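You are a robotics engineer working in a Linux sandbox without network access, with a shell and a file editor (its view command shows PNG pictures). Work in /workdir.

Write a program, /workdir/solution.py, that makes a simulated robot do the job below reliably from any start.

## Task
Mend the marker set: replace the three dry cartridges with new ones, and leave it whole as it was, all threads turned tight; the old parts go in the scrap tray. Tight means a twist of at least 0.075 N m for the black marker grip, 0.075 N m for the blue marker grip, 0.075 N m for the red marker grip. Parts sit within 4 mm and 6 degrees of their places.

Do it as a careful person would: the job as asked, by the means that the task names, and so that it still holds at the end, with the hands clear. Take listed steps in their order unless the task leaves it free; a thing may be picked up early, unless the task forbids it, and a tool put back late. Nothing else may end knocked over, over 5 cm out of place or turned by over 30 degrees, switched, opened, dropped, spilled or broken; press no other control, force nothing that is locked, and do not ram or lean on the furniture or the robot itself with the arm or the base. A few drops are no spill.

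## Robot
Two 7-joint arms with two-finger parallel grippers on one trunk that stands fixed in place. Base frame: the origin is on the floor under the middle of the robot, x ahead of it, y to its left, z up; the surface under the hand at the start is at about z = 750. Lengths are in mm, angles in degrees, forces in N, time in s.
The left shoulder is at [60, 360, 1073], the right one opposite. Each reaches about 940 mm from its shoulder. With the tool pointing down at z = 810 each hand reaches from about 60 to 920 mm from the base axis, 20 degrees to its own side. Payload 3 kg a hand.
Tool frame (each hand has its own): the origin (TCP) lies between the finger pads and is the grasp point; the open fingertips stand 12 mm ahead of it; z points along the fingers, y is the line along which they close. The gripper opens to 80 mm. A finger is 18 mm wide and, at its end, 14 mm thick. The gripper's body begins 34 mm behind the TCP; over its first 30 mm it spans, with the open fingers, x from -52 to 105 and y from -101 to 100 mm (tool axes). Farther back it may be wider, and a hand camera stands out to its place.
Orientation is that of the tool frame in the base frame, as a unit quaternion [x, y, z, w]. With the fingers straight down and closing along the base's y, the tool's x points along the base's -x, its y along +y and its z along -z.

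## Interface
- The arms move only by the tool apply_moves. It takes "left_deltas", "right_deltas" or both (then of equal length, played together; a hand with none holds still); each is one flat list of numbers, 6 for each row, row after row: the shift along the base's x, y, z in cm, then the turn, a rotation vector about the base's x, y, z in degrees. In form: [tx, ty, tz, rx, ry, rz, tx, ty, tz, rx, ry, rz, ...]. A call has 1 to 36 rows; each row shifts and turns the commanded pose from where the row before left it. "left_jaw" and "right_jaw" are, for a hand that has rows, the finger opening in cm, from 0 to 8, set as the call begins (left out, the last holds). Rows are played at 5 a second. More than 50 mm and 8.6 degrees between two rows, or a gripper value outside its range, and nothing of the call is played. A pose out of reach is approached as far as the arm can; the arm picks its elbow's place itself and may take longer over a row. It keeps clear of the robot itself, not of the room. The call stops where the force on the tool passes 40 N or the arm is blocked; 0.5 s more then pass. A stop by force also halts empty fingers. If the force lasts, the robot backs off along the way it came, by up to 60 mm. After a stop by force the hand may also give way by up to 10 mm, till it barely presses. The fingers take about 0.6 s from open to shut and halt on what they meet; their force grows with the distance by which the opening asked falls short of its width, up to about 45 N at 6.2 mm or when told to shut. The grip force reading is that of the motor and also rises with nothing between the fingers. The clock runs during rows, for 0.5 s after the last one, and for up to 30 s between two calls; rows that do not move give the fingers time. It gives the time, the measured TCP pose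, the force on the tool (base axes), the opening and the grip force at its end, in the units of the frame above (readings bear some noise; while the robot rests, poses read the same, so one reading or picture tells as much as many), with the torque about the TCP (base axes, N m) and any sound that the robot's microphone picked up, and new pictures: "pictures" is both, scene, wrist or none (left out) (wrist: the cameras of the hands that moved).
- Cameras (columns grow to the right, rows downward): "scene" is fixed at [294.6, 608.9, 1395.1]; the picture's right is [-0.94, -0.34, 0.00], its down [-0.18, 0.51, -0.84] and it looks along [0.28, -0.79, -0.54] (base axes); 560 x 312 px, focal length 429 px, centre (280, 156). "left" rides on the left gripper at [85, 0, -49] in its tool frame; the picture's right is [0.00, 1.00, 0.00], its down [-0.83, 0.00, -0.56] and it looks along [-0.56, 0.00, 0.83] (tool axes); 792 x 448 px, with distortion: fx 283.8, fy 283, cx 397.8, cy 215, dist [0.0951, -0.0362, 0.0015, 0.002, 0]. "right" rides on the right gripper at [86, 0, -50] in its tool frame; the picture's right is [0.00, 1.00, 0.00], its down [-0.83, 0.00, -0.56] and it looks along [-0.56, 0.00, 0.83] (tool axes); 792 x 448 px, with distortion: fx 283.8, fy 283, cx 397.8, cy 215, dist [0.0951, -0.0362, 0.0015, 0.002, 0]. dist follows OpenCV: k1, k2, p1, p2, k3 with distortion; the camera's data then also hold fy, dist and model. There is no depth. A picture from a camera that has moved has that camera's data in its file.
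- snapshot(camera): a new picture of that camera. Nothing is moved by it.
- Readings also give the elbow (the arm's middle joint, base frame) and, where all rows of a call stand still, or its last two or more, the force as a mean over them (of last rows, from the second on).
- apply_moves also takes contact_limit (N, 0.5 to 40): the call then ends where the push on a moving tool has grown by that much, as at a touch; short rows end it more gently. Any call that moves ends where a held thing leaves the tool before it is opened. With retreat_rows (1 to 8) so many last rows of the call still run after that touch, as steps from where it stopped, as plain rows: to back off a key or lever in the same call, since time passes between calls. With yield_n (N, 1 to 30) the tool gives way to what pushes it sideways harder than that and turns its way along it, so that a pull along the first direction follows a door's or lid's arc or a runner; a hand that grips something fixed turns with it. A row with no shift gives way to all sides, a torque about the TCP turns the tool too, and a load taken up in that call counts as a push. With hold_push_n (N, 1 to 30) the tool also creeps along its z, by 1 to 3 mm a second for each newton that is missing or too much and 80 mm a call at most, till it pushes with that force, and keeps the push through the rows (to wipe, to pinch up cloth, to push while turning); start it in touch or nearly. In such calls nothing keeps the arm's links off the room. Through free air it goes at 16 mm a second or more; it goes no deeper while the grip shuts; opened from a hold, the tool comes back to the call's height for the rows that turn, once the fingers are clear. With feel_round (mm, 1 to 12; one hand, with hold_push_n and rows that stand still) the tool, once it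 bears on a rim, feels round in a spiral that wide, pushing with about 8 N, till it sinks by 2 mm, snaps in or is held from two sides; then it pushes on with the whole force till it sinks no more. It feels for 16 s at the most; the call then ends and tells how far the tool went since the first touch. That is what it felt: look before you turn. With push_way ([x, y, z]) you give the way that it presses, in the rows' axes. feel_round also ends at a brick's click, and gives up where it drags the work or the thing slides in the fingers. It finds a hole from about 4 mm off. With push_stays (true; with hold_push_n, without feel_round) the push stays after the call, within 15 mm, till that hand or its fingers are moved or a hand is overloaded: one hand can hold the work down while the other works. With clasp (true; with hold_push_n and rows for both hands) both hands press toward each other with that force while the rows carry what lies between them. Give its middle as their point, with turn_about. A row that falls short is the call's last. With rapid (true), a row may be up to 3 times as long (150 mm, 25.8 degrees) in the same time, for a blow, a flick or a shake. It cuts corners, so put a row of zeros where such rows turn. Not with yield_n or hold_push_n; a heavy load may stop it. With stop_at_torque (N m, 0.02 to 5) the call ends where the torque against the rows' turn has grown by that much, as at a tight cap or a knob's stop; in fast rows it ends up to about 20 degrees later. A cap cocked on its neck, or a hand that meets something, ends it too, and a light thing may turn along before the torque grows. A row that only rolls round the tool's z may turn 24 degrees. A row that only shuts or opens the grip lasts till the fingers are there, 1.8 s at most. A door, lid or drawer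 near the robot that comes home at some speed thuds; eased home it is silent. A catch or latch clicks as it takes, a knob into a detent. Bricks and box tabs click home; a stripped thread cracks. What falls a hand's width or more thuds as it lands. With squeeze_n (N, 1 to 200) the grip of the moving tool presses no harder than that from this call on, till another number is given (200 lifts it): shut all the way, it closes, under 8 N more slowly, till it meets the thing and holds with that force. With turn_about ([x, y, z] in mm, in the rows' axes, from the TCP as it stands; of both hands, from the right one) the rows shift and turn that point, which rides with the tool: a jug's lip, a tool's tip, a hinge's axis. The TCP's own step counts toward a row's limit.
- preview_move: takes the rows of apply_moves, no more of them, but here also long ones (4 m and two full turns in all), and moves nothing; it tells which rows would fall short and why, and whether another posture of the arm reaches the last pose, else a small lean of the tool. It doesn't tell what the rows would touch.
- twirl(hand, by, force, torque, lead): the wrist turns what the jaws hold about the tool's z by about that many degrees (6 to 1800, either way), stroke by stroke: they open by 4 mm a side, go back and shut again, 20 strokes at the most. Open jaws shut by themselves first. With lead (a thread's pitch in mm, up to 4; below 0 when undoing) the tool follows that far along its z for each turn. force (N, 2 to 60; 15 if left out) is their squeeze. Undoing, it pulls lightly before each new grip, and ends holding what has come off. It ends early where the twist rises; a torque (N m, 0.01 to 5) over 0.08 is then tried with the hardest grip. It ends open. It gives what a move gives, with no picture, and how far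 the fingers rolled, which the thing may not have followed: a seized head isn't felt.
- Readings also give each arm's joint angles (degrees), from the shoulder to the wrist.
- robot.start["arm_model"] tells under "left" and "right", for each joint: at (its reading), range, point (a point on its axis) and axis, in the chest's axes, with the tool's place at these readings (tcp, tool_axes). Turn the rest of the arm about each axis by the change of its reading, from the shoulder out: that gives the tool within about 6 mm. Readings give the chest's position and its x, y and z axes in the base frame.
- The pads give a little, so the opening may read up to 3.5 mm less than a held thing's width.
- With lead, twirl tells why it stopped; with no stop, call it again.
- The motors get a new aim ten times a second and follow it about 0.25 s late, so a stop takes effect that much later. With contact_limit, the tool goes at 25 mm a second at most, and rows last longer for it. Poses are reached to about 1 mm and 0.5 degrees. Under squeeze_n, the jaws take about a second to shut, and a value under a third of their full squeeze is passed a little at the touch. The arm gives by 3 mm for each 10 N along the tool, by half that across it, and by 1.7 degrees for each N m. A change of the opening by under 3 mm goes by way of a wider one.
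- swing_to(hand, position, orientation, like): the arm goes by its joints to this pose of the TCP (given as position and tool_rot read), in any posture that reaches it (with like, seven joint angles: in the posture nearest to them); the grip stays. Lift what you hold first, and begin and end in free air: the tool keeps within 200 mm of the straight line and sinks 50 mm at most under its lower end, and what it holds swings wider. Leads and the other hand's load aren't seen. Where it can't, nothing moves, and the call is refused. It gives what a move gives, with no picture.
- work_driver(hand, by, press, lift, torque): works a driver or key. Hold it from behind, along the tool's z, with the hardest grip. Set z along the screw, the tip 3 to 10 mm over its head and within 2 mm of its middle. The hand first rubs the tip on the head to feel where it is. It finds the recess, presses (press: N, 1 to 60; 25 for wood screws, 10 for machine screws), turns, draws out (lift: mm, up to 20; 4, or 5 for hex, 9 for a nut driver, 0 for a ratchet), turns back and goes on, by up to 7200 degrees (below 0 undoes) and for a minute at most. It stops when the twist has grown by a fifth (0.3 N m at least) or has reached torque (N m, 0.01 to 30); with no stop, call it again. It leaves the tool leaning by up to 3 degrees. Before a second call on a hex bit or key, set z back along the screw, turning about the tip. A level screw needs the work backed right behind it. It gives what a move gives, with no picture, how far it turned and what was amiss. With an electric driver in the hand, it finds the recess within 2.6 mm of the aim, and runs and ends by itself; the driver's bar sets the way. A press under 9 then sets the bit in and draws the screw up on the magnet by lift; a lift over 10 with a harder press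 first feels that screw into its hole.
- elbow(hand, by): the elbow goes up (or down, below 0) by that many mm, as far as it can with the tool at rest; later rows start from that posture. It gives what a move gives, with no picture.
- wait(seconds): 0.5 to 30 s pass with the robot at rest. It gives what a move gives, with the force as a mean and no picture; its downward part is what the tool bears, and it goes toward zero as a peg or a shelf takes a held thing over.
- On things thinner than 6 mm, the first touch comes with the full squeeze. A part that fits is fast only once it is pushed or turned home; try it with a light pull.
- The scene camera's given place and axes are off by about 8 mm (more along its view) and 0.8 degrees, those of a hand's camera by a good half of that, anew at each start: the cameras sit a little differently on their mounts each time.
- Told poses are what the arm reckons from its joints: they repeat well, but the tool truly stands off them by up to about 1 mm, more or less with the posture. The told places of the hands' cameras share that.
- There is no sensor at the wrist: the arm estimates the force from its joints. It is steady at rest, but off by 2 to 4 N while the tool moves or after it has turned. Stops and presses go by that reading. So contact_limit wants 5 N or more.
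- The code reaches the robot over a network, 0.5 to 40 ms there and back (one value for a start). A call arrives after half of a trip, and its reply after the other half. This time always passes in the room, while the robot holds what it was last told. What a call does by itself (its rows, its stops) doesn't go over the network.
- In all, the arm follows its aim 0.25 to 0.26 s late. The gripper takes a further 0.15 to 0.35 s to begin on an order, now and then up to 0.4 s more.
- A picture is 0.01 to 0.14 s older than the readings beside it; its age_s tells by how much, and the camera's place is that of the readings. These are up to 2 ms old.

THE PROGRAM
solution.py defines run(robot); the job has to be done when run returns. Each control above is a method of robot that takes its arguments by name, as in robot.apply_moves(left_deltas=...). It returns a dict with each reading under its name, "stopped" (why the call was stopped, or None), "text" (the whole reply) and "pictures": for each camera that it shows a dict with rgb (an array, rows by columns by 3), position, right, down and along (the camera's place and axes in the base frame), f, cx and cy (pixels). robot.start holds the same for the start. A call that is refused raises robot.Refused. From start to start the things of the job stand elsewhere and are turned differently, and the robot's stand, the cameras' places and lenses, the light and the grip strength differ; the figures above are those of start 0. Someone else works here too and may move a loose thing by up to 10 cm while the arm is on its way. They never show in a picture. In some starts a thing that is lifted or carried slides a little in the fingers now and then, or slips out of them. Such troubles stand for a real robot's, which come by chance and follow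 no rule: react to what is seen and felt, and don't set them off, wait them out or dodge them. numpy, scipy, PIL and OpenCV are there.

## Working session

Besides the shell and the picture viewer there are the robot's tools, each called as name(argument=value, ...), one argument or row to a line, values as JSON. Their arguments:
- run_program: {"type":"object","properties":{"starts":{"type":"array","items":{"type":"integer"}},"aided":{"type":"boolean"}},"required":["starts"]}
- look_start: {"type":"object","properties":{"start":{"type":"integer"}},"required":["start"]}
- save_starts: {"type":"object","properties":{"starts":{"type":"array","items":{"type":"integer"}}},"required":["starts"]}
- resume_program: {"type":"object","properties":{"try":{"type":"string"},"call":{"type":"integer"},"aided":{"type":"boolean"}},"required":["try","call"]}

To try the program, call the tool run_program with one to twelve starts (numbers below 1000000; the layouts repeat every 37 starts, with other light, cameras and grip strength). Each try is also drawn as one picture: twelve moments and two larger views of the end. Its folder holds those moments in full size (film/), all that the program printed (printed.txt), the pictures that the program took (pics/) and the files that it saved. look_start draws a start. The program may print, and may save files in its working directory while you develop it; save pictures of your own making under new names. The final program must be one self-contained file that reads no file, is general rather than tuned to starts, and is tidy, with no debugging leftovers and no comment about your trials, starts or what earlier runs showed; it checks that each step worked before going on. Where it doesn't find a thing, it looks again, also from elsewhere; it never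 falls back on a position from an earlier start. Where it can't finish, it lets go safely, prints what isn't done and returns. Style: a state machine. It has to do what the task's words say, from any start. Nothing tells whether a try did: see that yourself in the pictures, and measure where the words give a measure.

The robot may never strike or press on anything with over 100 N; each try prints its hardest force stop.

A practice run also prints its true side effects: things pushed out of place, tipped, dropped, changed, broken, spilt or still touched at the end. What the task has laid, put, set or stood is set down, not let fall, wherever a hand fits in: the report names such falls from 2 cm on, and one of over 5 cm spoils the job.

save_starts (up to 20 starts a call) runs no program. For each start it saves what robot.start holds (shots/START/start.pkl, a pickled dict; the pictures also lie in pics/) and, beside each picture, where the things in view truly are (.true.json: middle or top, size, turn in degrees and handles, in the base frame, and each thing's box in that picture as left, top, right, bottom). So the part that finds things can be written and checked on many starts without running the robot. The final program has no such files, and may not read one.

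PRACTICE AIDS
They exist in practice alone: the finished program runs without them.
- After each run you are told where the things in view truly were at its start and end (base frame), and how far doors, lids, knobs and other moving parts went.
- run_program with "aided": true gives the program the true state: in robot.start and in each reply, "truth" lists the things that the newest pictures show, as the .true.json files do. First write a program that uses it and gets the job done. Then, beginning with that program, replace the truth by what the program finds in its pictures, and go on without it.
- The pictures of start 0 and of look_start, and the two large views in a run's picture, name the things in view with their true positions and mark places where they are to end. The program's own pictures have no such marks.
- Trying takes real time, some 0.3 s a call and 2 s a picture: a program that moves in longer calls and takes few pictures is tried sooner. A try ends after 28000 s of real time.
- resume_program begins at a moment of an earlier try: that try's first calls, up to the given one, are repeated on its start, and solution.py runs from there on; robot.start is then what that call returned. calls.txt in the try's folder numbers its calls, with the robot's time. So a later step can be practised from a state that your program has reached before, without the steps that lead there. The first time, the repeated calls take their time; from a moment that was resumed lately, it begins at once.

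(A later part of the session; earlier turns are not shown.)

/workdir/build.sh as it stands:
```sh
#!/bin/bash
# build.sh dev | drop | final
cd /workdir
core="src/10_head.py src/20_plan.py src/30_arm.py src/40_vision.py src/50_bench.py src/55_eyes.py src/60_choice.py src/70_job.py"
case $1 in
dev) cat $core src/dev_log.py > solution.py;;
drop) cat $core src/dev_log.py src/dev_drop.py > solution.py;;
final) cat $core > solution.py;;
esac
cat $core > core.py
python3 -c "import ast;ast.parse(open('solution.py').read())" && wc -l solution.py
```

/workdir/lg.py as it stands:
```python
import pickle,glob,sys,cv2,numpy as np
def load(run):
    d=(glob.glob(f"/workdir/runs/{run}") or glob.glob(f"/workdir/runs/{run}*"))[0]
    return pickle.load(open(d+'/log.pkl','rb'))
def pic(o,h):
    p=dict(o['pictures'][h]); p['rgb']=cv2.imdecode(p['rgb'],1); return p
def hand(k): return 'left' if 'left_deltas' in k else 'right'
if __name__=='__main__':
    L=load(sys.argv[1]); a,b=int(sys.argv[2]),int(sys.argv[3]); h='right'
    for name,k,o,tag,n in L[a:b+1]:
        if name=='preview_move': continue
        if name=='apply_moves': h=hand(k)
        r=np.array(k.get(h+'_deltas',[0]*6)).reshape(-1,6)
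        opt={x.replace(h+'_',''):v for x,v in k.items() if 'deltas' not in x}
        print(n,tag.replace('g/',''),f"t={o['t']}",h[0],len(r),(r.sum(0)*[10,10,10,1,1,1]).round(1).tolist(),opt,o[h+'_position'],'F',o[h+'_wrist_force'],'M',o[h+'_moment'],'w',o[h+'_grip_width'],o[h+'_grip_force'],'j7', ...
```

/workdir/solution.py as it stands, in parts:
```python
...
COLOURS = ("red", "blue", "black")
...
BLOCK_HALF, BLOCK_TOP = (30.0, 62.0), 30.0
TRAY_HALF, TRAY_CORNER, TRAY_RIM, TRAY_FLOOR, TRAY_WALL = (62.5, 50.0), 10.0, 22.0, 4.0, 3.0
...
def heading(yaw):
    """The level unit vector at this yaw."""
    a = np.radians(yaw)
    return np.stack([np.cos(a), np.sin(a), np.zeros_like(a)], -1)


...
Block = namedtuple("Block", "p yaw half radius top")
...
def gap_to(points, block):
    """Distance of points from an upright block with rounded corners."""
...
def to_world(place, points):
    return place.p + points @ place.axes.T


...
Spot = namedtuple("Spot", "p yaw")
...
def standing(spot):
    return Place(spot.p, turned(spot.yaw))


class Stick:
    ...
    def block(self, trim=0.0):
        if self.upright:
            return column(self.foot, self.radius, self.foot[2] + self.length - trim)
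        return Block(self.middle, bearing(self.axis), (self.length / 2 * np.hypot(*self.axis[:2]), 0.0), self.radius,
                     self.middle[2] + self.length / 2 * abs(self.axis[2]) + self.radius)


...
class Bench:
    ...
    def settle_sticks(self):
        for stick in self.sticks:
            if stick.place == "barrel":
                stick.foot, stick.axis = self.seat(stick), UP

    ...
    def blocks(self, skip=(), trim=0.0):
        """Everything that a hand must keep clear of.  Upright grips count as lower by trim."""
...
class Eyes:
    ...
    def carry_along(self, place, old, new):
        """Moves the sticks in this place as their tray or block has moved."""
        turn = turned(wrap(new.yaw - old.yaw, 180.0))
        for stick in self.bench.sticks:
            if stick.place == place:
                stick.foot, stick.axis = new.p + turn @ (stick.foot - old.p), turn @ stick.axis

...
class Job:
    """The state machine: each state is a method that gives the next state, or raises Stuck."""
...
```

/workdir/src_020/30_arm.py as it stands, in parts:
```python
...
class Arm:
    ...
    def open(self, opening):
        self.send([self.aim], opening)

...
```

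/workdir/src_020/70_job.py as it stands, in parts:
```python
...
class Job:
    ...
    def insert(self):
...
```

```bash
cd /workdir; python3 lg.py 020_start50 389 409 | cut -c1-260; python3 - <<'E'
from lg import load
L=load('020_start50')
for name,k,o,tag,n in L:
    if name=='twirl': print(n,k,o['stopped'],[l for l in o['text'].split('\n') if not l.startswith(('left','right','chest','t:','stopped'))], o[k['hand']+'_moment'])
E
cat > /tmp/mv.py <<'E'
import pickle,glob,numpy as np,sys,os
sys.path.insert(0,'/workdir')
for d in sorted(glob.glob('/workdir/runs/019_*')+glob.glob('/workdir/runs/020_*')):
    F=[f for f in pickle.load(open(d+'/fits.pkl','rb')) if f[2]=='holder' and f[0]>40]
    print(os.path.basename(d),'yaw sum',round(sum(f[6][3] for f in F),1),'shift',np.round(F[-1][7]-F[0][7],1)[:2])
E
python3 /tmp/mv.py
```

```text
389 red.grip:tighten/take/find/move t=657.6 r 11 [-0.3, 0.3, 0.0, -0.0, -0.1, 240.0] {} [577.9, -63.2, 923.0] F [-1.2, 3.0, -0.7] M [-0.23, -0.13, 0.0] w 32.7 0.0 j7 -168.1 
390 red.grip:tighten/take/move t=658.6 r 1 [-1.3, 1.0, -8.2, 0.0, 0.0, 0.0] {} [577.0, -62.4, 914.2] F [-2.4, 2.3, 0.3] M [-0.1, -0.31, 0.0] w 32.7 0.0 j7 -167.1 
391 red.grip:tighten/take/feel t=661.2 r 5 [0.0, 0.0, -50.0, 0.0, 0.0, 0.0] {'contact_limit': 5} [576.3, -62.7, 864.0] F [2.2, -1.0, -1.5] M [0.01, 0.29, 0.1] w 32.7 0.0 j7 -165.8 
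392 red.grip:tighten/take t=662.9 r 2 [0.0, 0.0, 0.0, 0.0, 0.0, 0.0] {'squeeze_n': 22.0, 'jaw': 0.0} [576.2, -62.6, 864.1] F [1.9, -1.3, -1.7] M [0.08, 0.29, 0.1] w 21.3 22.4 j7 -165.9 
393 red.grip:tighten/screw t=665.8 r 12 [0.0, 0.0, -1.4, 0.0, 0.0, -260.0] {} [576.8, -62.8, 863.3] F [5.7, 1.2, 1.2] M [-0.6, 0.32, -0.22] w 21.3 22.7 j7 72.6 
394 red.grip:tighten/screw t=666.9 r 1 [0.0, 0.0, 0.0, 0.0, 0.0, 0.0] {'jaw': 3.3} [576.7, -62.6, 863.4] F [4.6, 1.7, 1.0] M [-0.5, 0.38, -0.25] w 33.2 0.0 j7 72.4 
395 red.grip:tighten/screw t=669.9 r 12 [0.0, 0.0, 0.0, 0.0, 0.0, 260.0] {} [577.0, -62.5, 862.9] F [1.6, 0.4, -0.9] M [-0.07, 0.12, 0.04] w 33.2 0.1 j7 -166.1 
396 red.grip:tighten/screw t=671.4 r 2 [0.0, 0.0, 0.0, 0.0, 0.0, 0.0] {'squeeze_n': 22.0, 'jaw': 0.0} [576.9, -62.8, 862.6] F [1.0, -0.1, -1.8] M [-0.01, 0.13, 0.09] w 21.3 22.4 j7 -165.8 
397 red.grip:tighten/screw t=674.3 r 12 [0.0, 0.0, -1.4, 0.0, 0.0, -260.0] {} [577.2, -62.9, 862.0] F [6.0, 0.8, 2.8] M [-0.25, 0.44, -0.4] w 21.3 22.0 j7 72.8 
398 red.grip:tighten/screw t=675.7 r 1 [0.0, 0.0, 0.0, 0.0, 0.0, 0.0] {'jaw': 3.3} [577.3, -62.8, 862.0] F [5.8, 1.2, 2.1] M [-0.25, 0.48, -0.41] w 33.2 0.2 j7 73.0 
399 red.grip:tighten/screw t=678.7 r 12 [0.0, 0.0, 0.0, 0.0, 0.0, 260.0] {} [576.8, -62.7, 861.7] F [2.1, -0.1, -3.1] M [-0.07, 0.18, -0.07] w 33.2 0.0 j7 -165.2 
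400 red.grip:tighten/screw t=680.4 r 2 [0.0, 0.0, 0.0, 0.0, 0.0, 0.0] {'squeeze_n': 22.0, 'jaw': 0.0} [577.0, -63.0, 861.6] F [2.4, -0.1, -2.9] M [-0.13, 0.17, -0.08] w 21.5 22.1 j7 -164.8 
401 red.grip:tighten/screw t=683.3 r 12 [0.0, 0.0, -1.2, 0.0, 0.0, -260.0] {} [577.1, -64.5, 861.0] F [3.9, -3.6, 4.3] M [-0.59, 0.19, -0.06] w 21.3 21.3 j7 72.0 
402 red.grip:tighten t=685.6 r 1 [0.0, 0.0, 0.0, 0.0, 0.0, 0.0] {'jaw': 3.3} [577.3, -65.2, 860.9] F [4.4, 2.4, 0.9] M [-0.53, 0.2, -0.26] w 33.2 0.0 j7 71.7 
403 red.grip:tighten t=687.3 r 6 [0.0, 0.0, 0.0, 0.0, 0.0, 130.0] {} [577.3, -62.1, 860.4] F [2.2, 0.2, 0.6] M [-0.18, 0.21, -0.11] w 33.2 0.1 j7 -46.7 
404 red.grip:tighten t=699.5 r 1 [0, 0, 0, 0, 0, 0] {'hand': 'right', 'by': 200, 'force': 20.0, 'torque': 0.1275, 'lead': 2.0} [576.6, -62.6, 860.7] F [4.5, -0.2, -1.0] M [-0.01, 0.44, -0.18] w 33.4 0.0 j7 -38.9 STOP
405 red.grip:tighten t=701.6 r 2 [0.0, 0.0, 0.0, 0.0, 0.0, 0.0] {'squeeze_n': 7.0, 'jaw': 0.0} [576.6, -62.6, 860.7] F [4.5, 0.0, -0.8] M [-0.03, 0.4, -0.17] w 22.0 4.4 j7 -38.9 
406 red.grip:tighten t=702.4 r 1 [0.0, 0.0, 0.0, 0.0, 0.0, 3.5] {} [576.6, -62.6, 860.7] F [4.0, 1.6, -0.2] M [-0.18, 0.39, -0.08] w 22.0 4.5 j7 -41.7 
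407 red.grip:tighten t=703.5 r 1 [0.0, 0.0, 0.0, 0.0, 0.0, 0.0] {'jaw': 3.3} [576.6, -62.6, 860.7] F [4.0, 1.1, 0.0] M [-0.13, 0.38, -0.1] w 33.1 0.0 j7 -42.0 
408 red.grip:tighten/move t=704.4 r 2 [0.0, 0.0, 60.0, 0.0, 0.0, 0.0] {} [576.3, -62.8, 920.8] F [4.2, 0.8, -0.7] M [-0.18, 0.43, -0.1] w 33.1 0.1 j7 -41.4 
409 red.grip:tighten/find/look t=705.1 r 1 [0.0, 0.0, 0.0, 0.0, 0.0, 0.0] {'pictures': 'wrist'} [576.5, -62.8, 920.8] F [3.8, 0.3, -0.7] M [-0.11, 0.4, -0.09] w 33.1 0.1 j7 -41.5 
309 {'hand': 'left', 'by': 200, 'force': 20.0, 'torque': 0.1275, 'lead': 2.0} the twist at the wrist rose to the torque asked for ['fingers rolled: 3.0', 'strokes: 2'] [0.26, -0.04, -0.62]
355 {'hand': 'right', 'by': 200, 'force': 20.0, 'torque': 0.1275, 'lead': 2.0} the twist at the wrist rose to the torque asked for ['fingers rolled: 2.0', 'strokes: 2'] [-0.07, -0.15, -0.17]
404 {'hand': 'right', 'by': 200, 'force': 20.0, 'torque': 0.1275, 'lead': 2.0} the twist at the wrist rose to the torque asked for ['fingers rolled: 2.0', 'strokes: 2'] [-0.01, 0.44, -0.18]
019_start63 yaw sum 0.4 shift [1.5 2.8]
019_start74 yaw sum 0.2 shift [1.4 0.4]
019_start78 yaw sum -0.1 shift [0.6 0.7]
019_start79 yaw sum -0.4 shift [-0.9 -0.8]
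019_start80 yaw sum 0.1 shift [-0.3 -0. ]
019_start81 yaw sum -0.1 shift [0.4 0.3]
019_start82 yaw sum -0.4 shift [-2.3  1.2]
019_start83 yaw sum 0.1 shift [-1.8  2.7]
019_start84 yaw sum -0.5 shift [-0.7  0.7]
019_start85 yaw sum -0.4 shift [-1.4  1.6]
019_start86 yaw sum -0.4 shift [-0.1 -0.9]
019_start87 yaw sum -0.2 shift [-1.4  1.2]
020_start49 yaw sum 0.2 shift [-0.1  2.1]
020_start50 yaw sum -2.2 shift [-2.1  0.4]
020_start51 yaw sum -0.1 shift [-0.4  1.2]
020_start52 yaw sum 0.3 shift [ 1.  -0.3]
020_start53 yaw sum 0.3 shift [0.2 0.2]
020_start54 yaw sum -0.2 shift [0.3 0.7]
020_start55 yaw sum -0.1 shift [ 0.3 -1.3]
020_start56 yaw sum 0.2 shift [-0.3 -0.5]
020_start57 yaw sum -0.2 shift [ 1.1 -0.9]
020_start58 yaw sum -0.4 shift [ 0.9 -1.5]
020_start59 yaw sum 0.0 shift [ 0.9 -2.5]
020_start60 yaw sum 0.4 shift [0.5 1.7]
```

```bash
cd /workdir; cat sh.py; NC=2 Z=1 python3 sh.py 020_start49 224 230
```

```text
"""python3 sh.py RUN pattern [RUN pattern ...]  -> v/a.png; pattern = regex on 'n tag' or comma list of call numbers"""
import sys,os,re
from lg import *
crop=os.environ.get('CROP'); Z=float(os.environ.get('Z',1)); NC=int(os.environ.get('NC',2)); G=float(os.environ.get('G',1))
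T=[]
for run,pat in zip(sys.argv[1::2],sys.argv[2::2]):
    for name,k,o,tag,n in load(run):
        if not o.get('pictures'): continue
        if (str(n) in pat.split(',')) if pat[0].isdigit() else re.search(pat,tag):
            for h in o['pictures']:
                if h=='scene' and not os.environ.get('SCENE'): continue
                im=pic(o,h)['rgb'][:,:,::-1]
                im=cv2.rotate(im,cv2.ROTATE_180) if h!='scene' else cv2.resize(im,(792,448))
                if crop:
                    x0,y0,x1,y1=map(int,crop.split(',')); im=im[y0:y1,x0:x1]
                im=cv2.resize(im,None,fx=Z,fy=Z,interpolation=cv2.INTER_CUBIC if Z>1 else cv2.INTER_AREA)
                if G!=1: im=(255*(im/255.)**G).astype(np.uint8)
                cv2.putText(im,f'{run[-7:]} {n} {h[0]} {tag[:22]}',(3,14),0,.45,(0,255,255),1); T.append(im)
print(len(T))
while len(T)%NC: T.append(T[0]*0)
cv2.imwrite('v/a.png',np.vstack([np.hstack(T[i:i+NC]) for i in range(0,len(T),NC)]))
1
```

```bash
cd /workdir; NC=2 Z=2 CROP=200,60,600,400 python3 sh.py 020_start49 224,230
```

```text
2
```

View /workdir/v/a.png

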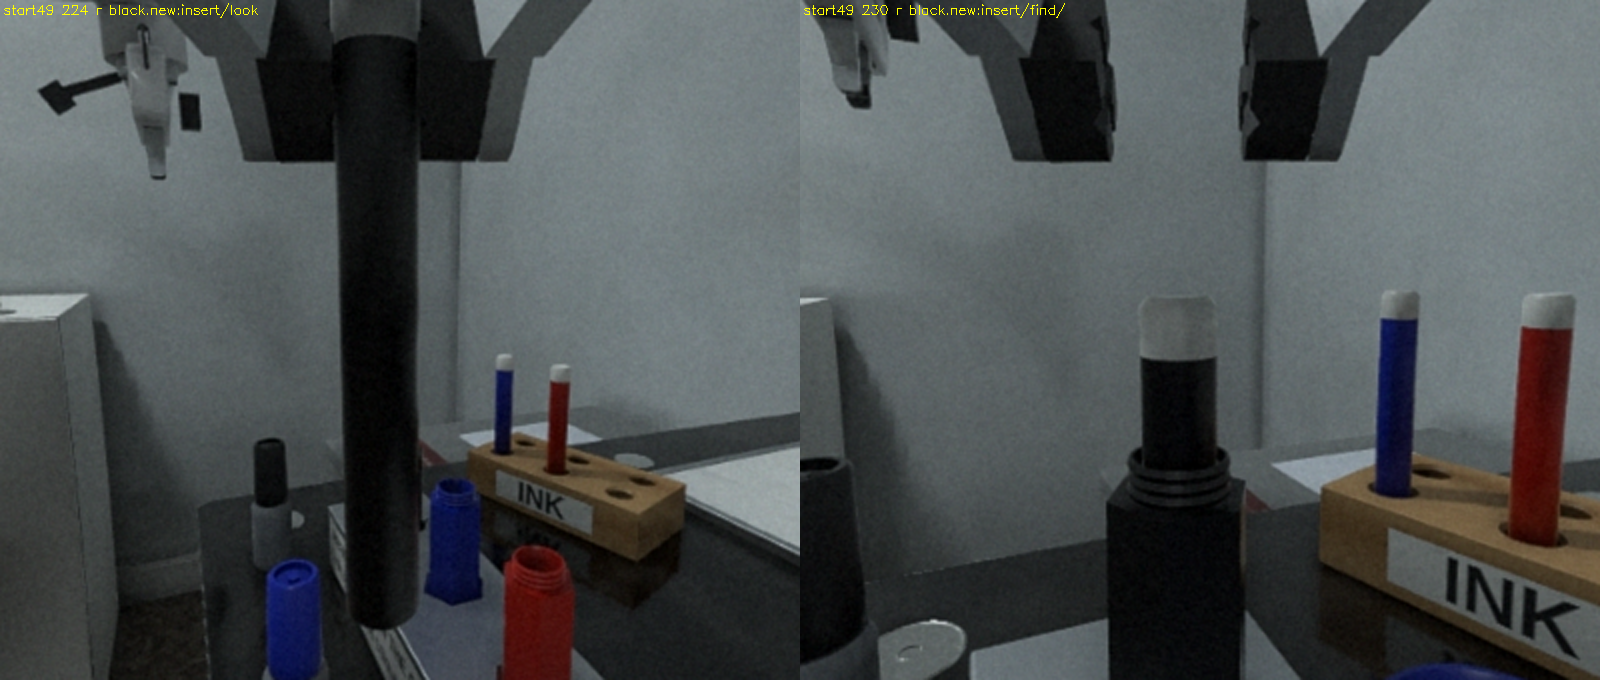

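```bash
cd /workdir; cat src/dev_drop.py; grep -l MOVED runs/*/printed.txt | head -20; grep -h MOVED runs/*/printed.txt | cut -c1-200 | head -20; grep -c "" /dev/null; grep -h "is not where" runs/0{16,17,18,19,20}_*/printed.txt | sed 's/.*\(unscrew\|park\|fetch\|scrap\|insert\|fit\|tighten\|lay\): /\1: /' | sort | uniq -c
```

```text
# Practice only: opens the fingers now and then while a thing is lifted or carried, to exercise the recovery.
_DROP = {}


def _toss(job, rng):
    bench, arm = job.bench, job.arm
    spots = bench.by_holder(*grid(np.arange(-40, 181, 20), np.arange(-260, 261, 20)))
    room = np.minimum(np.min([gap_to(spots, b) for b in bench.blocks(skip=[job.stick])], 0), 1.2 * bench.bare_round(spots))
    for _ in range(300):
        k = rng.choice(np.argsort(-room)[:25])
        lean, yaw = rng.choice([-30, 30]), arm.side * rng.uniform(-90, 230)
        pose = pose_for(job.hold, spots[k] + 12 * UP - np.sign(lean) * heading(yaw) * job.stick.length * 0.4, yaw, lean)
        one = stacked([pose])
        if arm.strain(one)[0] < 6 and arm.clearance(one, hand_skin(45), bench.blocks(skip=[job.stick]), bench.table)[0] > 8:
            if job.try_travel(job.above(pose, 80), [pose]):
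                arm.move(pose)
                arm.open(45)
                arm.move(job.above(pose, 80))
                arm.shut(22)
                print("TOSS", end=" ")
                job.check_load()


def _apply(self, **k):
    job, h = _JOB[0], "left" if "left_deltas" in k else "right"
    if not _DROP:
        rng = np.random.default_rng(int(abs(np.sum(self.start["left_position"]) * 1000) + self.start["pictures"]["scene"]["rgb"].sum()) % 2 ** 31)
        events = {}
        for kind, nth in _KINDS:
            for colour in rng.permutation(COLOURS)[:rng.choice(_HOW_MANY)]:
                lift = {"grip": (15, 45), "dry": (60, 85), "new": (20, 45)}[kind]
                how = rng.choice(["lift", "carry", "toss"], p=_SHARES)
                events[colour, kind, nth] = (how, rng.uniform(*lift) if how == "lift" else rng.uniform(10, 90))
        _DROP.update(events=events, last=None, rng=rng)
    if job.hold is None:
        _DROP["last"] = None
        return self._r.apply_moves(**k)
    stick = job.stick
    if _DROP["last"] is None:
        _DROP["last"] = job.arm.pose.p.copy()
    key = (stick.marker.colour, stick.kind, 1 + (stick.kind == "grip" and stick.marker.new.place == "barrel"))
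    event = _DROP["events"].get(key)
    rows = np.array(k[h + "_deltas"]).reshape(-1, 6)
    if event is None or "contact_limit" in k or "pictures" in k or h + "_jaw" in k:
        return self._r.apply_moves(**k)
    way = job.arm.pose.p - _DROP["last"] + 10 * np.cumsum(rows[:, :3], 0)
    past = np.flatnonzero((way[:, 2] if event[0] == "lift" else np.hypot(way[:, 0], way[:, 1])) > event[1])
    if not len(past):
        return self._r.apply_moves(**k)
    del _DROP["events"][key]
    if event[0] == "toss":
        _toss(job, _DROP["rng"])
        raise Stuck("no toss")
    n = past[0]
    if n:
        self._r.apply_moves(**{h + "_deltas": rows[:n].ravel().tolist()})
    self._r.apply_moves(**{h + "_deltas": rows[n:n + 2].ravel().tolist(), h + "_jaw": (job.arm.width + 7) / 10})
    if not (stick.kind == "grip" and event[0] == "lift" and event[1] % 2 < 1):
        self._r.apply_moves(**{h + "_deltas": [0, 0, 2.5, 0, 0, 0]})
    o = self._r.apply_moves(**{h + "_deltas": [0] * 12, h + "_jaw": 0})
    o["stopped"] = f"DROP {event[0]} {event[1]:.0f}"
    return o


_KINDS, _HOW_MANY, _SHARES = (("grip", 1), ("dry", 1), ("new", 1), ("grip", 2)), (1,), (0.35, 0.0, 0.65)
_Rec._apply = _apply
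runs/017_start39/printed.txt
runs/017_start41/printed.txt
runs/018_start47/printed.txt
PARK.blug#92   #99 blue.grip:park/look MOVED refill holder [675.0, -55.0, 767.0] -90.0 -> [654.0, -51.0, 767.0] -102.0
PARK.redg#312   #317 red.grip:park/look MOVED refill holder [654.0, -51.0, 767.0] -102.0 -> [629.0, 7.0, 767.0] -137.0
RECO.redg#317   #323 red.grip:recover/look_from/look MOVED refill holder [629.0, 7.0, 767.0] -137.0 -> [629.0, 11.0, 767.0] -138.0
  #666 blue.dry:fetch/take/find/look MOVED refill holder [629.0, 11.0, 767.0] -138.0 -> [625.0, 13.0, 769.0] -135.0
RECO.redg#156   #161 red.grip:recover/look_from/look MOVED refill holder [575.0, -5.0, 767.0] -90.0 -> [529.0, -12.0, 767.0] -54.0
RECO.redd#205 [found dry red cartridge table mid [ 701. -277.  755.] axis [-0.06, -1.0, -0.01]] FETC.redd#216 SCRA.redd#223   #226 red.dry:scrap/look MOVED scrap tray [781.0, -181.0, 754.0] -85.0 -> [
0
      1 fetch: the black grip is not where it should be
      1 fetch: the blue grip is not where it should be
      6 fetch: the dry black cartridge is not where it should be
      6 fetch: the dry blue cartridge is not where it should be
      6 fetch: the dry red cartridge is not where it should be
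      5 fetch: the red grip is not where it should be
      1 fit: the holder is not where it was
      2 insert: the new black cartridge is not where it should be
      9 park: the holder is not where it was
      1 scrap: the tray is not where it was
      1 unscrew: the red grip is not where it should be
```

```bash
cd /workdir; cat > src/dev_move.py <<'E'


# Practice only: displaces where the program believes a thing to be, as if someone had moved the thing.
_MOVE = {}
_approach = Job.approach


def _displace(job, what, rng):
    bench, stick = job.bench, job.stick
    for _ in range(200):
        d, turn = rng.choice([rng.uniform(8, 30), rng.uniform(30, 100), 100.0]) * heading(rng.uniform(0, 360)), rng.uniform(-20, 20)
        if what == "grip":
            foot = stick.foot + d
            if min(gap_to(foot, b) for b in bench.blocks(skip=[stick])) > 25:
                stick.foot = foot
                return d, 0
            continue
        name, half, place = {"holder": ("holder", (32, 90), "barrel"), "tray": ("tray", TRAY_HALF, "tray"), "block": ("ink_block", BLOCK_HALF, "block")}[what]
        old = getattr(bench, name)
        new = Spot(old.p + d, old.yaw + turn)
        rim = to_world(standing(new), np.array([(x * half[0], y * half[1], 0) for x in np.linspace(-1, 1, 7) for y in np.linspace(-1, 1, 7)]))
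        others = [s.block() for s in bench.sticks if s.place == "table"]
        others += [Block(*getattr(bench, n), h, 0.0, 900.0) for n, h in (("holder", (32, 90)), ("tray", TRAY_HALF), ("ink_block", BLOCK_HALF)) if n != name]
        if min(gap_to(rim, b).min() for b in others) > 8:
            setattr(bench, name, new)
            if what == "holder":
                bench.settle_sticks()
            else:
                job.eyes.carry_along(place, old, new)
            return d, turn
    return np.zeros(3), 0


def _new_approach(self, choose, height, purpose, aside=None):
    if not _MOVE:
        start = self.robot.start
        rng = np.random.default_rng(int(abs(np.sum(start["left_position"]) * 1000) + start["pictures"]["scene"]["rgb"].sum()) % 2 ** 31)
        kinds = [("grip", "grip", "barrel", "holder"), ("grip", "set down", "hand", "holder"), ("dry", "grip", "barrel", "holder"),
                 ("dry", "scrap", "hand", "tray"), ("new", "grip", "block", "block"), ("new", "put in", "hand", "holder"),
                 ("grip", "grip", "table", "grip"), ("grip", "put on", "hand", "holder")]
        _MOVE.update(rng=rng, events={(rng.choice(COLOURS), *k[:3]): k[3] for k in kinds if k[3] != "holder" or rng.random() < 0.6})
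    what = _MOVE["events"].pop((self.stick.marker.colour, self.stick.kind, purpose, self.stick.place), None)
    if what:
        d, turn = _displace(self, what, _MOVE["rng"])
        print(f"<SHIFT {what} {np.round(d[:2])} {turn:.0f}>", end=" ")
    return _approach(self, choose, height, purpose, aside)


_new_approach.__name__ = "approach"
Job.approach = _new_approach
E
sed -i 's#^final)#move) cat $core src/dev_log.py src/dev_move.py > solution.py;;\nfinal)#' build.sh; ./build.sh move
```

```text
1906 solution.py
```

run_program(
  starts=[88,89,90,91,92,93],
  aided=true,
)

```text
start 88: the program ran to its end; ended at 868 s after 503 calls; force stops 0; side effects: none; picture: runs/021_start88/film.png
truly, at the start (base frame, mm): black marker barrel middle [679.0, 53.0, 792.0], turned -90.0 degrees; ink cartridge middle [777.0, 59.0, 802.0], turned -90.0 degrees; blue marker barrel middle [679.0, -5.0, 792.0], turned -90.0 degrees; ink cartridge middle [778.0, 145.0, 802.0], turned -90.0 degrees; red marker barrel middle [679.0, -63.0, 792.0], turned -90.0 degrees; ink cartridge middle [778.0, 102.0, 802.0], turned -90.0 degrees; black marker grip middle [679.0, 53.0, 854.0], turned -90.0 degrees; black marker cap middle [679.0, 53.0, 876.0], turned -90.0 degrees; blue marker grip middle [679.0, -5.0, 854.0], turned -90.0 degrees; blue marker cap middle [679.0, -5.0, 876.0], turned -90.0 degrees; red marker grip middle [679.0, -63.0, 854.0], turned -90.0 degrees; red marker cap middle [679.0, -63.0, 876.0], turned -90.0 degrees; scrap tray top [694.0, -207.0, 754.0], turned -96.0 degrees; scrap tray middle [694.0, -207.0, 761.0], turned -96.0 degrees; cartridge holder middle [792.0, 102.0, 765.0], turned -90.0 degrees; refill holder middle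 [675.0, -5.0, 767.0], turned -90.0 degrees
truly, at the end (base frame, mm): black marker barrel middle [679.0, 53.0, 792.0], turned -92.0 degrees; blue marker barrel middle [678.0, -5.0, 792.0], turned -91.0 degrees; red marker barrel middle [678.0, -63.0, 792.0], turned -88.0 degrees; ink cartridge middle [678.0, -63.0, 806.0], turned -101.0 degrees; black marker grip middle [679.0, 53.0, 854.0], turned -135.0 degrees; black marker cap middle [679.0, 53.0, 876.0], turned -135.0 degrees; blue marker grip middle [679.0, -5.0, 854.0], turned 55.0 degrees; blue marker cap middle [679.0, -5.0, 876.0], turned 55.0 degrees; red marker grip middle [678.0, -63.0, 854.0], turned -116.0 degrees; red marker cap middle [678.0, -63.0, 876.0], turned -116.0 degrees; dry cartridge middle [702.0, -205.0, 760.0], turned 174.0 degrees; dry cartridge middle [722.0, -206.0, 760.0], turned 174.0 degrees; dry cartridge middle [669.0, -201.0, 760.0], turned 174.0 degrees; scrap tray top [694.0, -206.0, 754.0], turned -96.0 degrees; scrap tray middle [694.0, -206.0, 761.0], turned -96.0 degrees
SURV.#0 UNSC.blag#41 PARK.blag#65 UNSC.blug#79 PARK.blug#105 UNSC.redg#119 <SHIFT holder [-13. -27.] 6> unscrew: the red grip is not where it should be
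RECO.redg#127 UNSC.redg#137 PARK.redg#164 FETC.blad#178 SCRA.blad#189 <SHIFT tray [  0. -24.] -17> scrap: the tray is not where it was
RECO.blad#192 SCRA.blad#202 FETC.blud#213 SCRA.blud#221 FETC.redd#232 SCRA.redd#240 FETC.blan#251 INSE.blan#262 FETC.blun#271 <SHIFT block [-13.  -9.] -1> fetch: the new blue cartridge is not where it should be
RECO.blun#275 FETC.blun#287 INSE.blun#295 <SHIFT holder [-3. 13.] -14> insert: the holder is not where it was
RECO.blun#298 INSE.blun#308 FETC.redn#317 INSE.redn#325 FETC.blag#334 <SHIFT grip [-98. -19.] 0> fetch: the black grip is not where it should be
RECO.blag#340 FETC.blag#350 FIT.blag#357 TIGH.blag#364 FETC.blug#395 FIT.blug#402 TIGH.blug#411 FETC.redg#441 FIT.redg#450 TIGH.redg#459 INSP.#490 red marker: mended
blue marker: mended
black marker: mended
calls 503 robot time 868.3 real 1277 cpu 115

start 89: the program ran to its end; ended at 951 s after 547 calls; force stops 0; side effects: none; picture: runs/021_start89/film.png
truly, at the start (base frame, mm): black marker barrel middle [629.0, 3.0, 792.0], turned -90.0 degrees; ink cartridge middle [766.0, -1.0, 802.0], turned -77.0 degrees; blue marker barrel middle [629.0, -55.0, 792.0], turned -90.0 degrees; ink cartridge middle [747.0, 83.0, 802.0], turned -77.0 degrees; red marker barrel middle [629.0, -113.0, 792.0], turned -90.0 degrees; ink cartridge middle [756.0, 41.0, 802.0], turned -77.0 degrees; black marker grip middle [629.0, 3.0, 854.0], turned -90.0 degrees; black marker cap middle [629.0, 3.0, 876.0], turned -90.0 degrees; blue marker grip middle [629.0, -55.0, 854.0], turned -90.0 degrees; blue marker cap middle [629.0, -55.0, 876.0], turned -90.0 degrees; red marker grip middle [629.0, -113.0, 854.0], turned -90.0 degrees; red marker cap middle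 [629.0, -113.0, 876.0], turned -90.0 degrees; scrap tray top [738.0, -208.0, 754.0], turned -90.0 degrees; cartridge holder middle [770.0, 44.0, 765.0], turned -77.0 degrees; refill holder middle [625.0, -55.0, 767.0], turned -90.0 degrees; scrap tray middle [738.0, -208.0, 761.0], turned -90.0 degrees
truly, at the end (base frame, mm): black marker barrel middle [629.0, 3.0, 792.0], turned -92.0 degrees; blue marker barrel middle [629.0, -55.0, 792.0], turned -91.0 degrees; red marker barrel middle [629.0, -113.0, 792.0], turned -89.0 degrees; ink cartridge middle [630.0, -114.0, 806.0], turned -93.0 degrees; black marker grip middle [629.0, 3.0, 854.0], turned -107.0 degrees; black marker cap middle [629.0, 3.0, 876.0], turned -107.0 degrees; blue marker grip middle [629.0, -55.0, 854.0], turned 108.0 degrees; blue marker cap middle [629.0, -55.0, 876.0], turned 108.0 degrees; red marker grip middle [629.0, -113.0, 854.0], turned 91.0 degrees; red marker cap middle [629.0, -113.0, 876.0], turned 91.0 degrees; dry cartridge middle [737.0, -206.0, 760.0], turned -2.0 degrees; dry cartridge middle [711.0, -206.0, 760.0], turned 180.0 degrees; dry cartridge middle [765.0, -205.0, 760.0], turned 180.0 degrees; scrap tray top [738.0, -208.0, 754.0], turned -90.0 degrees; scrap tray middle [738.0, -208.0, 761.0], turned -90.0 degrees
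truly, parts that move: pen tin lid turns from 0 (shut) to 172 (open) degrees: -0 at the start, -0 to -0 on the way, -0 at the end
SURV.#0 UNSC.blag#42 <SHIFT holder [-84.  54.] -14> unscrew: the black grip is not where it should be
RECO.blag#51 UNSC.blag#61 PARK.blag#84 UNSC.blug#98 PARK.blug#125 <SHIFT holder [35. 23.] 11> park: the holder is not where it was
RECO.blug#131 PARK.blug#141 UNSC.redg#155 PARK.redg#178 FETC.blad#192 SCRA.blad#200 FETC.blud#211 <SHIFT holder [  2. -97.] 4> fetch: the dry blue cartridge is not where it should be
RECO.blud#215 FETC.blud#226 SCRA.blud#234 <SHIFT tray [85. 52.] 3> scrap: the tray is not where it was
RECO.blud#237 SCRA.blud#247 FETC.redd#258 SCRA.redd#266 FETC.blan#277 <SHIFT block [100.  -8.] -13> fetch: the new black cartridge is not where it should be
RECO.blan#281 FETC.blan#293 INSE.blan#304 FETC.blun#313 INSE.blun#321 <SHIFT holder [ 8. 62.] -16> insert: the holder is not where it was
RECO.blun#324 INSE.blun#334 FETC.redn#343 INSE.redn#351 FETC.blag#360 FIT.blag#370 TIGH.blag#379 FETC.blug#411 <SHIFT grip [-1. -8.] 0> fetch: the blue grip is not where it should be
RECO.blug#414 FETC.blug#424 FIT.blug#431 <SHIFT holder [ 4. -7.] -15> fit: the holder is not where it was
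RECO.blug#434 FIT.blug#444 TIGH.blug#453 FETC.redg#484 FIT.redg#495 TIGH.redg#504 INSP.#535 red marker: mended
blue marker: mended
black marker: mended
calls 547 robot time 951.1 real 1405 cpu 117

start 90: the program ran to its end; ended at 847 s after 493 calls; force stops 0; side effects: none; picture: runs/021_start90/film.png
truly, at the start (base frame, mm): black marker barrel middle [729.0, 53.0, 792.0], turned -90.0 degrees; ink cartridge middle [802.0, 69.0, 802.0], turned -90.0 degrees; blue marker barrel middle [729.0, -5.0, 792.0], turned -90.0 degrees; ink cartridge middle [802.0, 155.0, 802.0], turned -90.0 degrees; red marker barrel middle [729.0, -63.0, 792.0], turned -90.0 degrees; ink cartridge middle [802.0, 112.0, 802.0], turned -90.0 degrees; black marker grip middle [729.0, 53.0, 854.0], turned -90.0 degrees; black marker cap middle [729.0, 53.0, 876.0], turned -90.0 degrees; blue marker grip middle [729.0, -5.0, 854.0], turned -90.0 degrees; blue marker cap middle [729.0, -5.0, 876.0], turned -90.0 degrees; red marker grip middle [729.0, -63.0, 854.0], turned -90.0 degrees; red marker cap middle [729.0, -63.0, 876.0], turned -90.0 degrees; scrap tray top [843.0, -87.0, 754.0], turned 60.0 degrees; refill holder middle [725.0, -5.0, 767.0], turned -90.0 degrees; scrap tray middle [843.0, -87.0, 761.0], turned 60.0 degrees
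truly, at the end (base frame, mm): black marker barrel middle [730.0, 53.0, 792.0], turned -91.0 degrees; blue marker barrel middle [728.0, -5.0, 792.0], turned -90.0 degrees; ink cartridge middle [728.0, -5.0, 806.0], turned -77.0 degrees; red marker barrel middle [728.0, -63.0, 792.0], turned -88.0 degrees; ink cartridge middle [728.0, -63.0, 806.0], turned -99.0 degrees; black marker grip middle [730.0, 53.0, 854.0], turned -23.0 degrees; black marker cap middle [730.0, 53.0, 876.0], turned -23.0 degrees; blue marker grip middle [728.0, -5.0, 854.0], turned 145.0 degrees; blue marker cap middle [728.0, -5.0, 876.0], turned 145.0 degrees; red marker grip middle [728.0, -63.0, 854.0], turned 162.0 degrees; red marker cap middle [728.0, -63.0, 876.0], turned 162.0 degrees; dry cartridge middle [827.0, -77.0, 760.0], turned 165.0 degrees; dry cartridge middle [851.0, -91.0, 760.0], turned 149.0 degrees; dry cartridge middle [870.0, -98.0, 760.0], turned 150.0 degrees; scrap tray top [843.0, -87.0, 754.0], turned 60.0 degrees
SURV.#0 UNSC.blag#39 PARK.blag#63 <SHIFT holder [-90.  43.] 8> park: the holder is not where it was
RECO.blag#69 PARK.blag#79 UNSC.blug#95 PARK.blug#121 UNSC.redg#135 PARK.redg#158 FETC.blad#172 SCRA.blad#180 <SHIFT tray [ 99. -15.] 3> scrap: no hand can reach a pose to scrap the dry black cartridge
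RECO.blad#180 SCRA.blad#190 FETC.blud#201 <SHIFT holder [  6. 100.] 6> fetch: the dry blue cartridge is not where it should be
RECO.blud#205 PPPPPFETC.blud#218 SCRA.blud#226 FETC.redd#237 SCRA.redd#245 FETC.blan#256 <SHIFT block [ 79. -62.] 8> fetch: no hand can reach a pose to grip the new black cartridge
RECO.blan#256 FETC.blan#267 INSE.blan#278 FETC.blun#287 INSE.blun#295 FETC.redn#304 INSE.redn#312 FETC.blag#321 <SHIFT grip [-10.   6.] 0> fetch: the black grip is not where it should be
RECO.blag#325 FETC.blag#335 FIT.blag#342 TIGH.blag#351 FETC.blug#379 FIT.blug#388 TIGH.blug#397 FETC.redg#425 FIT.redg#432 <SHIFT holder [-16. -20.] -9> fit: the holder is not where it was
RECO.redg#435 FIT.redg#445 TIGH.redg#454 INSP.#482 red marker: mended
blue marker: mended
black marker: mended
calls 493 robot time 847.3 real 1298 cpu 117

start 91: the program ran to its end; ended at 839 s after 480 calls; force stops 0; side effects: none; picture: runs/021_start91/film.png
truly, at the start (base frame, mm): black marker barrel middle [679.0, 53.0, 792.0], turned -90.0 degrees; ink cartridge middle [784.0, 43.0, 802.0], turned -114.0 degrees; blue marker barrel middle [679.0, -5.0, 792.0], turned -90.0 degrees; ink cartridge middle [818.0, 122.0, 802.0], turned -114.0 degrees; red marker barrel middle [679.0, -63.0, 792.0], turned -90.0 degrees; ink cartridge middle [801.0, 83.0, 802.0], turned -114.0 degrees; black marker grip middle [679.0, 53.0, 854.0], turned -90.0 degrees; black marker cap middle [679.0, 53.0, 876.0], turned -90.0 degrees; blue marker grip middle [679.0, -5.0, 854.0], turned -90.0 degrees; blue marker cap middle [679.0, -5.0, 876.0], turned -90.0 degrees; red marker grip middle [679.0, -63.0, 854.0], turned -90.0 degrees; red marker cap middle [679.0, -63.0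, 876.0], turned -90.0 degrees; scrap tray top [785.0, -143.0, 754.0], turned -76.0 degrees; scrap tray middle [785.0, -143.0, 761.0], turned -76.0 degrees
truly, at the end (base frame, mm): black marker barrel middle [679.0, 53.0, 792.0], turned -90.0 degrees; blue marker barrel middle [679.0, -5.0, 792.0], turned -90.0 degrees; red marker barrel middle [679.0, -63.0, 792.0], turned -90.0 degrees; ink cartridge middle [679.0, -63.0, 806.0], turned -116.0 degrees; black marker grip middle [679.0, 53.0, 854.0], turned -112.0 degrees; black marker cap middle [679.0, 53.0, 876.0], turned -112.0 degrees; blue marker grip middle [679.0, -5.0, 854.0], turned 56.0 degrees; blue marker cap middle [679.0, -5.0, 876.0], turned 56.0 degrees; red marker grip middle [679.0, -63.0, 854.0], turned 84.0 degrees; red marker cap middle [679.0, -63.0, 876.0], turned 84.0 degrees; dry cartridge middle [778.0, -143.0, 760.0], turned -166.0 degrees; dry cartridge middle [759.0, -147.0, 760.0], turned -165.0 degrees; dry cartridge middle [805.0, -134.0, 760.0], turned -166.0 degrees; scrap tray top [785.0, -142.0, 754.0], turned -76.0 degrees
SURV.#0 UNSC.blag#41 PARK.blag#65 UNSC.blug#79 PARK.blug#105 UNSC.redg#119 PARK.redg#142 FETC.blad#156 SCRA.blad#164 FETC.blud#175 SCRA.blud#183 <SHIFT tray [ -3. -84.] -2> scrap: the tray is not where it was
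RECO.blud#186 SCRA.blud#196 FETC.redd#207 SCRA.redd#215 FETC.blan#226 INSE.blan#237 FETC.blun#246 <SHIFT block [-12.  -1.] 0> fetch: the new blue cartridge is not where it should be
RECO.blun#250 FETC.blun#262 INSE.blun#270 FETC.redn#281 INSE.redn#289 <SHIFT holder [-17. -14.] 13> insert: the holder is not where it was
RECO.redn#292 INSE.redn#302 FETC.blag#311 FIT.blag#321 TIGH.blag#330 FETC.blug#362 FIT.blug#369 TIGH.blug#378 FETC.redg#408 <SHIFT grip [-10.  75.] 0> fetch: the red grip is not where it should be
RECO.redg#411 FETC.redg#421 FIT.redg#430 TIGH.redg#439 INSP.#469 red marker: mended
blue marker: mended
black marker: mended
calls 480 robot time 838.5 real 1221 cpu 108

start 92: the program ran to its end; ended at 1673 s after 794 calls; force stops 1, the hardest at 40 N; side effects: none; picture: runs/021_start92/film.png
truly, at the start (base frame, mm): black marker barrel middle [729.0, 53.0, 792.0], turned -90.0 degrees; ink cartridge middle [842.0, 56.0, 802.0], turned -81.0 degrees; blue marker barrel middle [729.0, -5.0, 792.0], turned -90.0 degrees; ink cartridge middle [829.0, 141.0, 802.0], turned -81.0 degrees; red marker barrel middle [729.0, -63.0, 792.0], turned -90.0 degrees; ink cartridge middle [836.0, 99.0, 802.0], turned -81.0 degrees; black marker grip middle [729.0, 53.0, 854.0], turned -90.0 degrees; black marker cap middle [729.0, 53.0, 876.0], turned -90.0 degrees; blue marker grip middle [729.0, -5.0, 854.0], turned -90.0 degrees; blue marker cap middle [729.0, -5.0, 876.0], turned -90.0 degrees; red marker grip middle [729.0, -63.0, 854.0], turned -90.0 degrees; red marker cap middle [729.0, -63.0, 876.0], turned -90.0 degrees; scrap tray top [770.0, -187.0, 754.0], turned 111.0 degrees; scrap tray middle [770.0, -187.0, 761.0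], turned 111.0 degrees; refill holder middle [725.0, -5.0, 767.0], turned -90.0 degrees; cartridge holder middle [850.0, 101.0, 765.0], turned -81.0 degrees
truly, at the end (base frame, mm): black marker barrel middle [691.0, 135.0, 761.0], turned -5.0 degrees; blue marker barrel middle [728.0, -5.0, 792.0], turned -89.0 degrees; red marker barrel middle [727.0, -63.0, 792.0], turned -91.0 degrees; ink cartridge middle [727.0, -64.0, 806.0], turned -92.0 degrees; black marker grip middle [696.0, 201.0, 761.0], turned -5.0 degrees; black marker cap middle [698.0, 223.0, 761.0], turned -5.0 degrees; blue marker grip middle [728.0, -5.0, 854.0], turned 70.0 degrees; blue marker cap middle [728.0, -5.0, 876.0], turned 70.0 degrees; red marker grip middle [727.0, -63.0, 854.0], turned 153.0 degrees; red marker cap middle [727.0, -63.0, 876.0], turned 153.0 degrees; dry cartridge middle [768.0, -184.0, 760.0], turned 17.0 degrees; dry cartridge middle [743.0, -194.0, 760.0], turned -159.0 degrees; dry cartridge middle [793.0, -173.0, 760.0], turned -159.0 degrees; scrap tray top [769.0, -187.0, 754.0], turned 111.0 degrees; scrap tray middle [769.0, -187.0, 761.0], turned 111.0 degrees
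PPPPP[found black grip lost mid [657.  67. 860.] axis [-0.01, -0.0, 1.0]] [found new black cartridge lost mid [ 946. -134.  757.] axis [0.15, -0.99, 0.0]] recover: not to be seen: new black cartridge
RECO.blan#576 [found black grip lost mid [657.  67. 860.] axis [-0.01, -0.0, 1.0]] [found new black cartridge lost mid [ 946. -134.  757.] axis [0.15, -0.99, 0.0]] PPPPP[found black grip lost mid [657.  67. 860.] axis [-0.01, -0.0, 1.0]] [found new black cartridge lost mid [ 946. -134.  757.] axis [0.15, -0.99, 0.0]] recover: not to be seen: new black cartridge
RECO.blan#600 [found black grip lost mid [657.  67. 860.] axis [-0.01, -0.0, 1.0]] [found new black cartridge lost mid [ 946. -134.  757.] axis [0.15, -0.99, 0.0]] PPPPP[found black grip lost mid [657.  67. 860.] axis [-0.01, -0.0, 1.0]] [found new black cartridge lost mid [ 946. -134.  757.] axis [0.15, -0.99, 0.0]] recover: not to be seen: new black cartridge
RECO.blan#624 [found black grip lost mid [657.  67. 860.] axis [-0.01, -0.0, 1.0]] [found new black cartridge lost mid [ 946. -134.  757.] axis [0.15, -0.99, 0.0]] PPPPP[found black grip lost mid [657.  67. 860.] axis [-0.01, -0.0, 1.0]] [found new black cartridge lost mid [ 946. -134.  757.] axis [0.15, -0.99, 0.0]] recover: not to be seen: new black cartridge
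RECO.blan#648 [found black grip lost mid [657.  67. 860.] axis [-0.01, -0.0, 1.0]] [found new black cartridge lost mid [ 946. -134.  757.] axis [0.15, -0.99, 0.0]] PPPPP[found new red cartridge barrel mid [730. -63. 807.] axis [0.0, 0.0, 1.0]] [found black grip lost mid [657.  67. 860.] axis [-0.01, -0.0, 1.0]] [found new black cartridge lost mid [ 946. -134.  757.] axis [0.15, -0.99, 0.0]] recover: not to be seen: new black cartridge
RECO.blan#672 [found black grip lost mid [657.  67. 860.] axis [-0.01, -0.0, 1.0]] [found new black cartridge lost mid [ 946. -134.  757.] axis [0.15, -0.99, 0.0]] PPPPP[found black grip lost mid [657.  67. 860.] axis [-0.01, -0.0, 1.0]] [found new black cartridge lost mid [ 946. -134.  757.] axis [0.15, -0.99, 0.0]] recover: not to be seen: new black cartridge
GIVE.blan#696 FETC.blug#697 FIT.blug#704 TIGH.blug#713 FETC.redg#741 FIT.redg#748 TIGH.redg#755 INSP.#783 [found black grip lost mid [657.  67. 860.] axis [-0.01, -0.0, 1.0]] [found new black cartridge lost mid [ 946. -134.  757.] axis [0.15, -0.99, 0.0]] red marker: mended
blue marker: mended
black marker: it has no new cartridge, its grip is not on tight
calls 794 robot time 1673.1 real 3079 cpu 990

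start 93: the program ran to its end; ended at 895 s after 520 calls; force stops 0; side effects: none; picture: runs/021_start93/film.png
truly, at the start (base frame, mm): black marker barrel middle [729.0, 153.0, 792.0], turned -90.0 degrees; ink cartridge middle [843.0, 147.0, 802.0], turned -77.0 degrees; blue marker barrel middle [729.0, 95.0, 792.0], turned -90.0 degrees; ink cartridge middle [824.0, 231.0, 802.0], turned -77.0 degrees; red marker barrel middle [729.0, 37.0, 792.0], turned -90.0 degrees; ink cartridge middle [834.0, 189.0, 802.0], turned -77.0 degrees; black marker grip middle [729.0, 153.0, 854.0], turned -90.0 degrees; black marker cap middle [729.0, 153.0, 876.0], turned -90.0 degrees; blue marker grip middle [729.0, 95.0, 854.0], turned -90.0 degrees; blue marker cap middle [729.0, 95.0, 876.0], turned -90.0 degrees; red marker grip middle [729.0, 37.0, 854.0], turned -90.0 degrees; red marker cap middle [729.0, 37.0, 876.0], turned -90.0 degrees; scrap tray top [838.0, -47.0, 754.0], turned -83.0 degrees; refill holder middle [725.0, 95.0, 767.0], turned -90.0 degrees; scrap tray middle [838.0, -47.0, 761.0], turned -83.0 degrees; cartridge holder middle [847.0, 192.0, 765.0], turned -77.0 degrees
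truly, at the end (base frame, mm): black marker barrel middle [729.0, 153.0, 792.0], turned -91.0 degrees; blue marker barrel middle [729.0, 95.0, 792.0], turned -89.0 degrees; red marker barrel middle [729.0, 36.0, 792.0], turned -89.0 degrees; black marker grip middle [729.0, 153.0, 854.0], turned -125.0 degrees; black marker cap middle [729.0, 153.0, 876.0], turned -125.0 degrees; blue marker grip middle [729.0, 95.0, 854.0], turned -171.0 degrees; blue marker cap middle [729.0, 95.0, 876.0], turned -171.0 degrees; red marker grip middle [729.0, 36.0, 854.0], turned -134.0 degrees; red marker cap middle [729.0, 36.0, 876.0], turned -134.0 degrees; dry cartridge middle [842.0, -39.0, 760.0], turned 156.0 degrees; dry cartridge middle [824.0, -40.0, 760.0], turned 156.0 degrees; dry cartridge middle [854.0, -44.0, 760.0], turned 156.0 degrees; scrap tray top [839.0, -45.0, 754.0], turned -83.0 degrees
SURV.#0 UNSC.blag#39 <SHIFT holder [-37. -64.] -7> unscrew: the black grip is not where it should be
RECO.blag#48 UNSC.blag#59 PARK.blag#82 UNSC.blug#96 PARK.blug#119 UNSC.redg#133 PARK.redg#156 <SHIFT holder [22. 28.] 5> park: the holder is not where it was
RECO.redg#162 PARK.redg#172 FETC.blad#186 SCRA.blad#197 <SHIFT tray [28. 96.] 1> scrap: no hand can reach a pose to scrap the dry black cartridge
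RECO.blad#197 PPPPPSCRA.blad#210 FETC.blud#221 SCRA.blud#229 FETC.redd#240 SCRA.redd#248 FETC.blan#259 INSE.blan#270 FETC.blun#279 <SHIFT block [97. 25.] -5> fetch: the new blue cartridge is not where it should be
RECO.blun#283 FETC.blun#296 INSE.blun#304 FETC.redn#313 INSE.redn#321 <SHIFT holder [ -7. -94.] 1> insert: the holder is not where it was
RECO.redn#324 INSE.redn#334 FETC.blag#343 FIT.blag#351 <SHIFT holder [-17. -98.] -15> fit: the holder is not where it was
RECO.blag#354 FIT.blag#364 TIGH.blag#373 FETC.blug#401 FIT.blug#408 TIGH.blug#417 FETC.redg#445 <SHIFT grip [ 82. -33.] 0> fetch: the red grip is not where it should be
RECO.redg#451 PPPPPFETC.redg#463 FIT.redg#472 TIGH.redg#481 INSP.#509 red marker: mended
blue marker: mended
black marker: its dry cartridge is not in the tray
calls 520 robot time 894.5 real 1378 cpu 121
```

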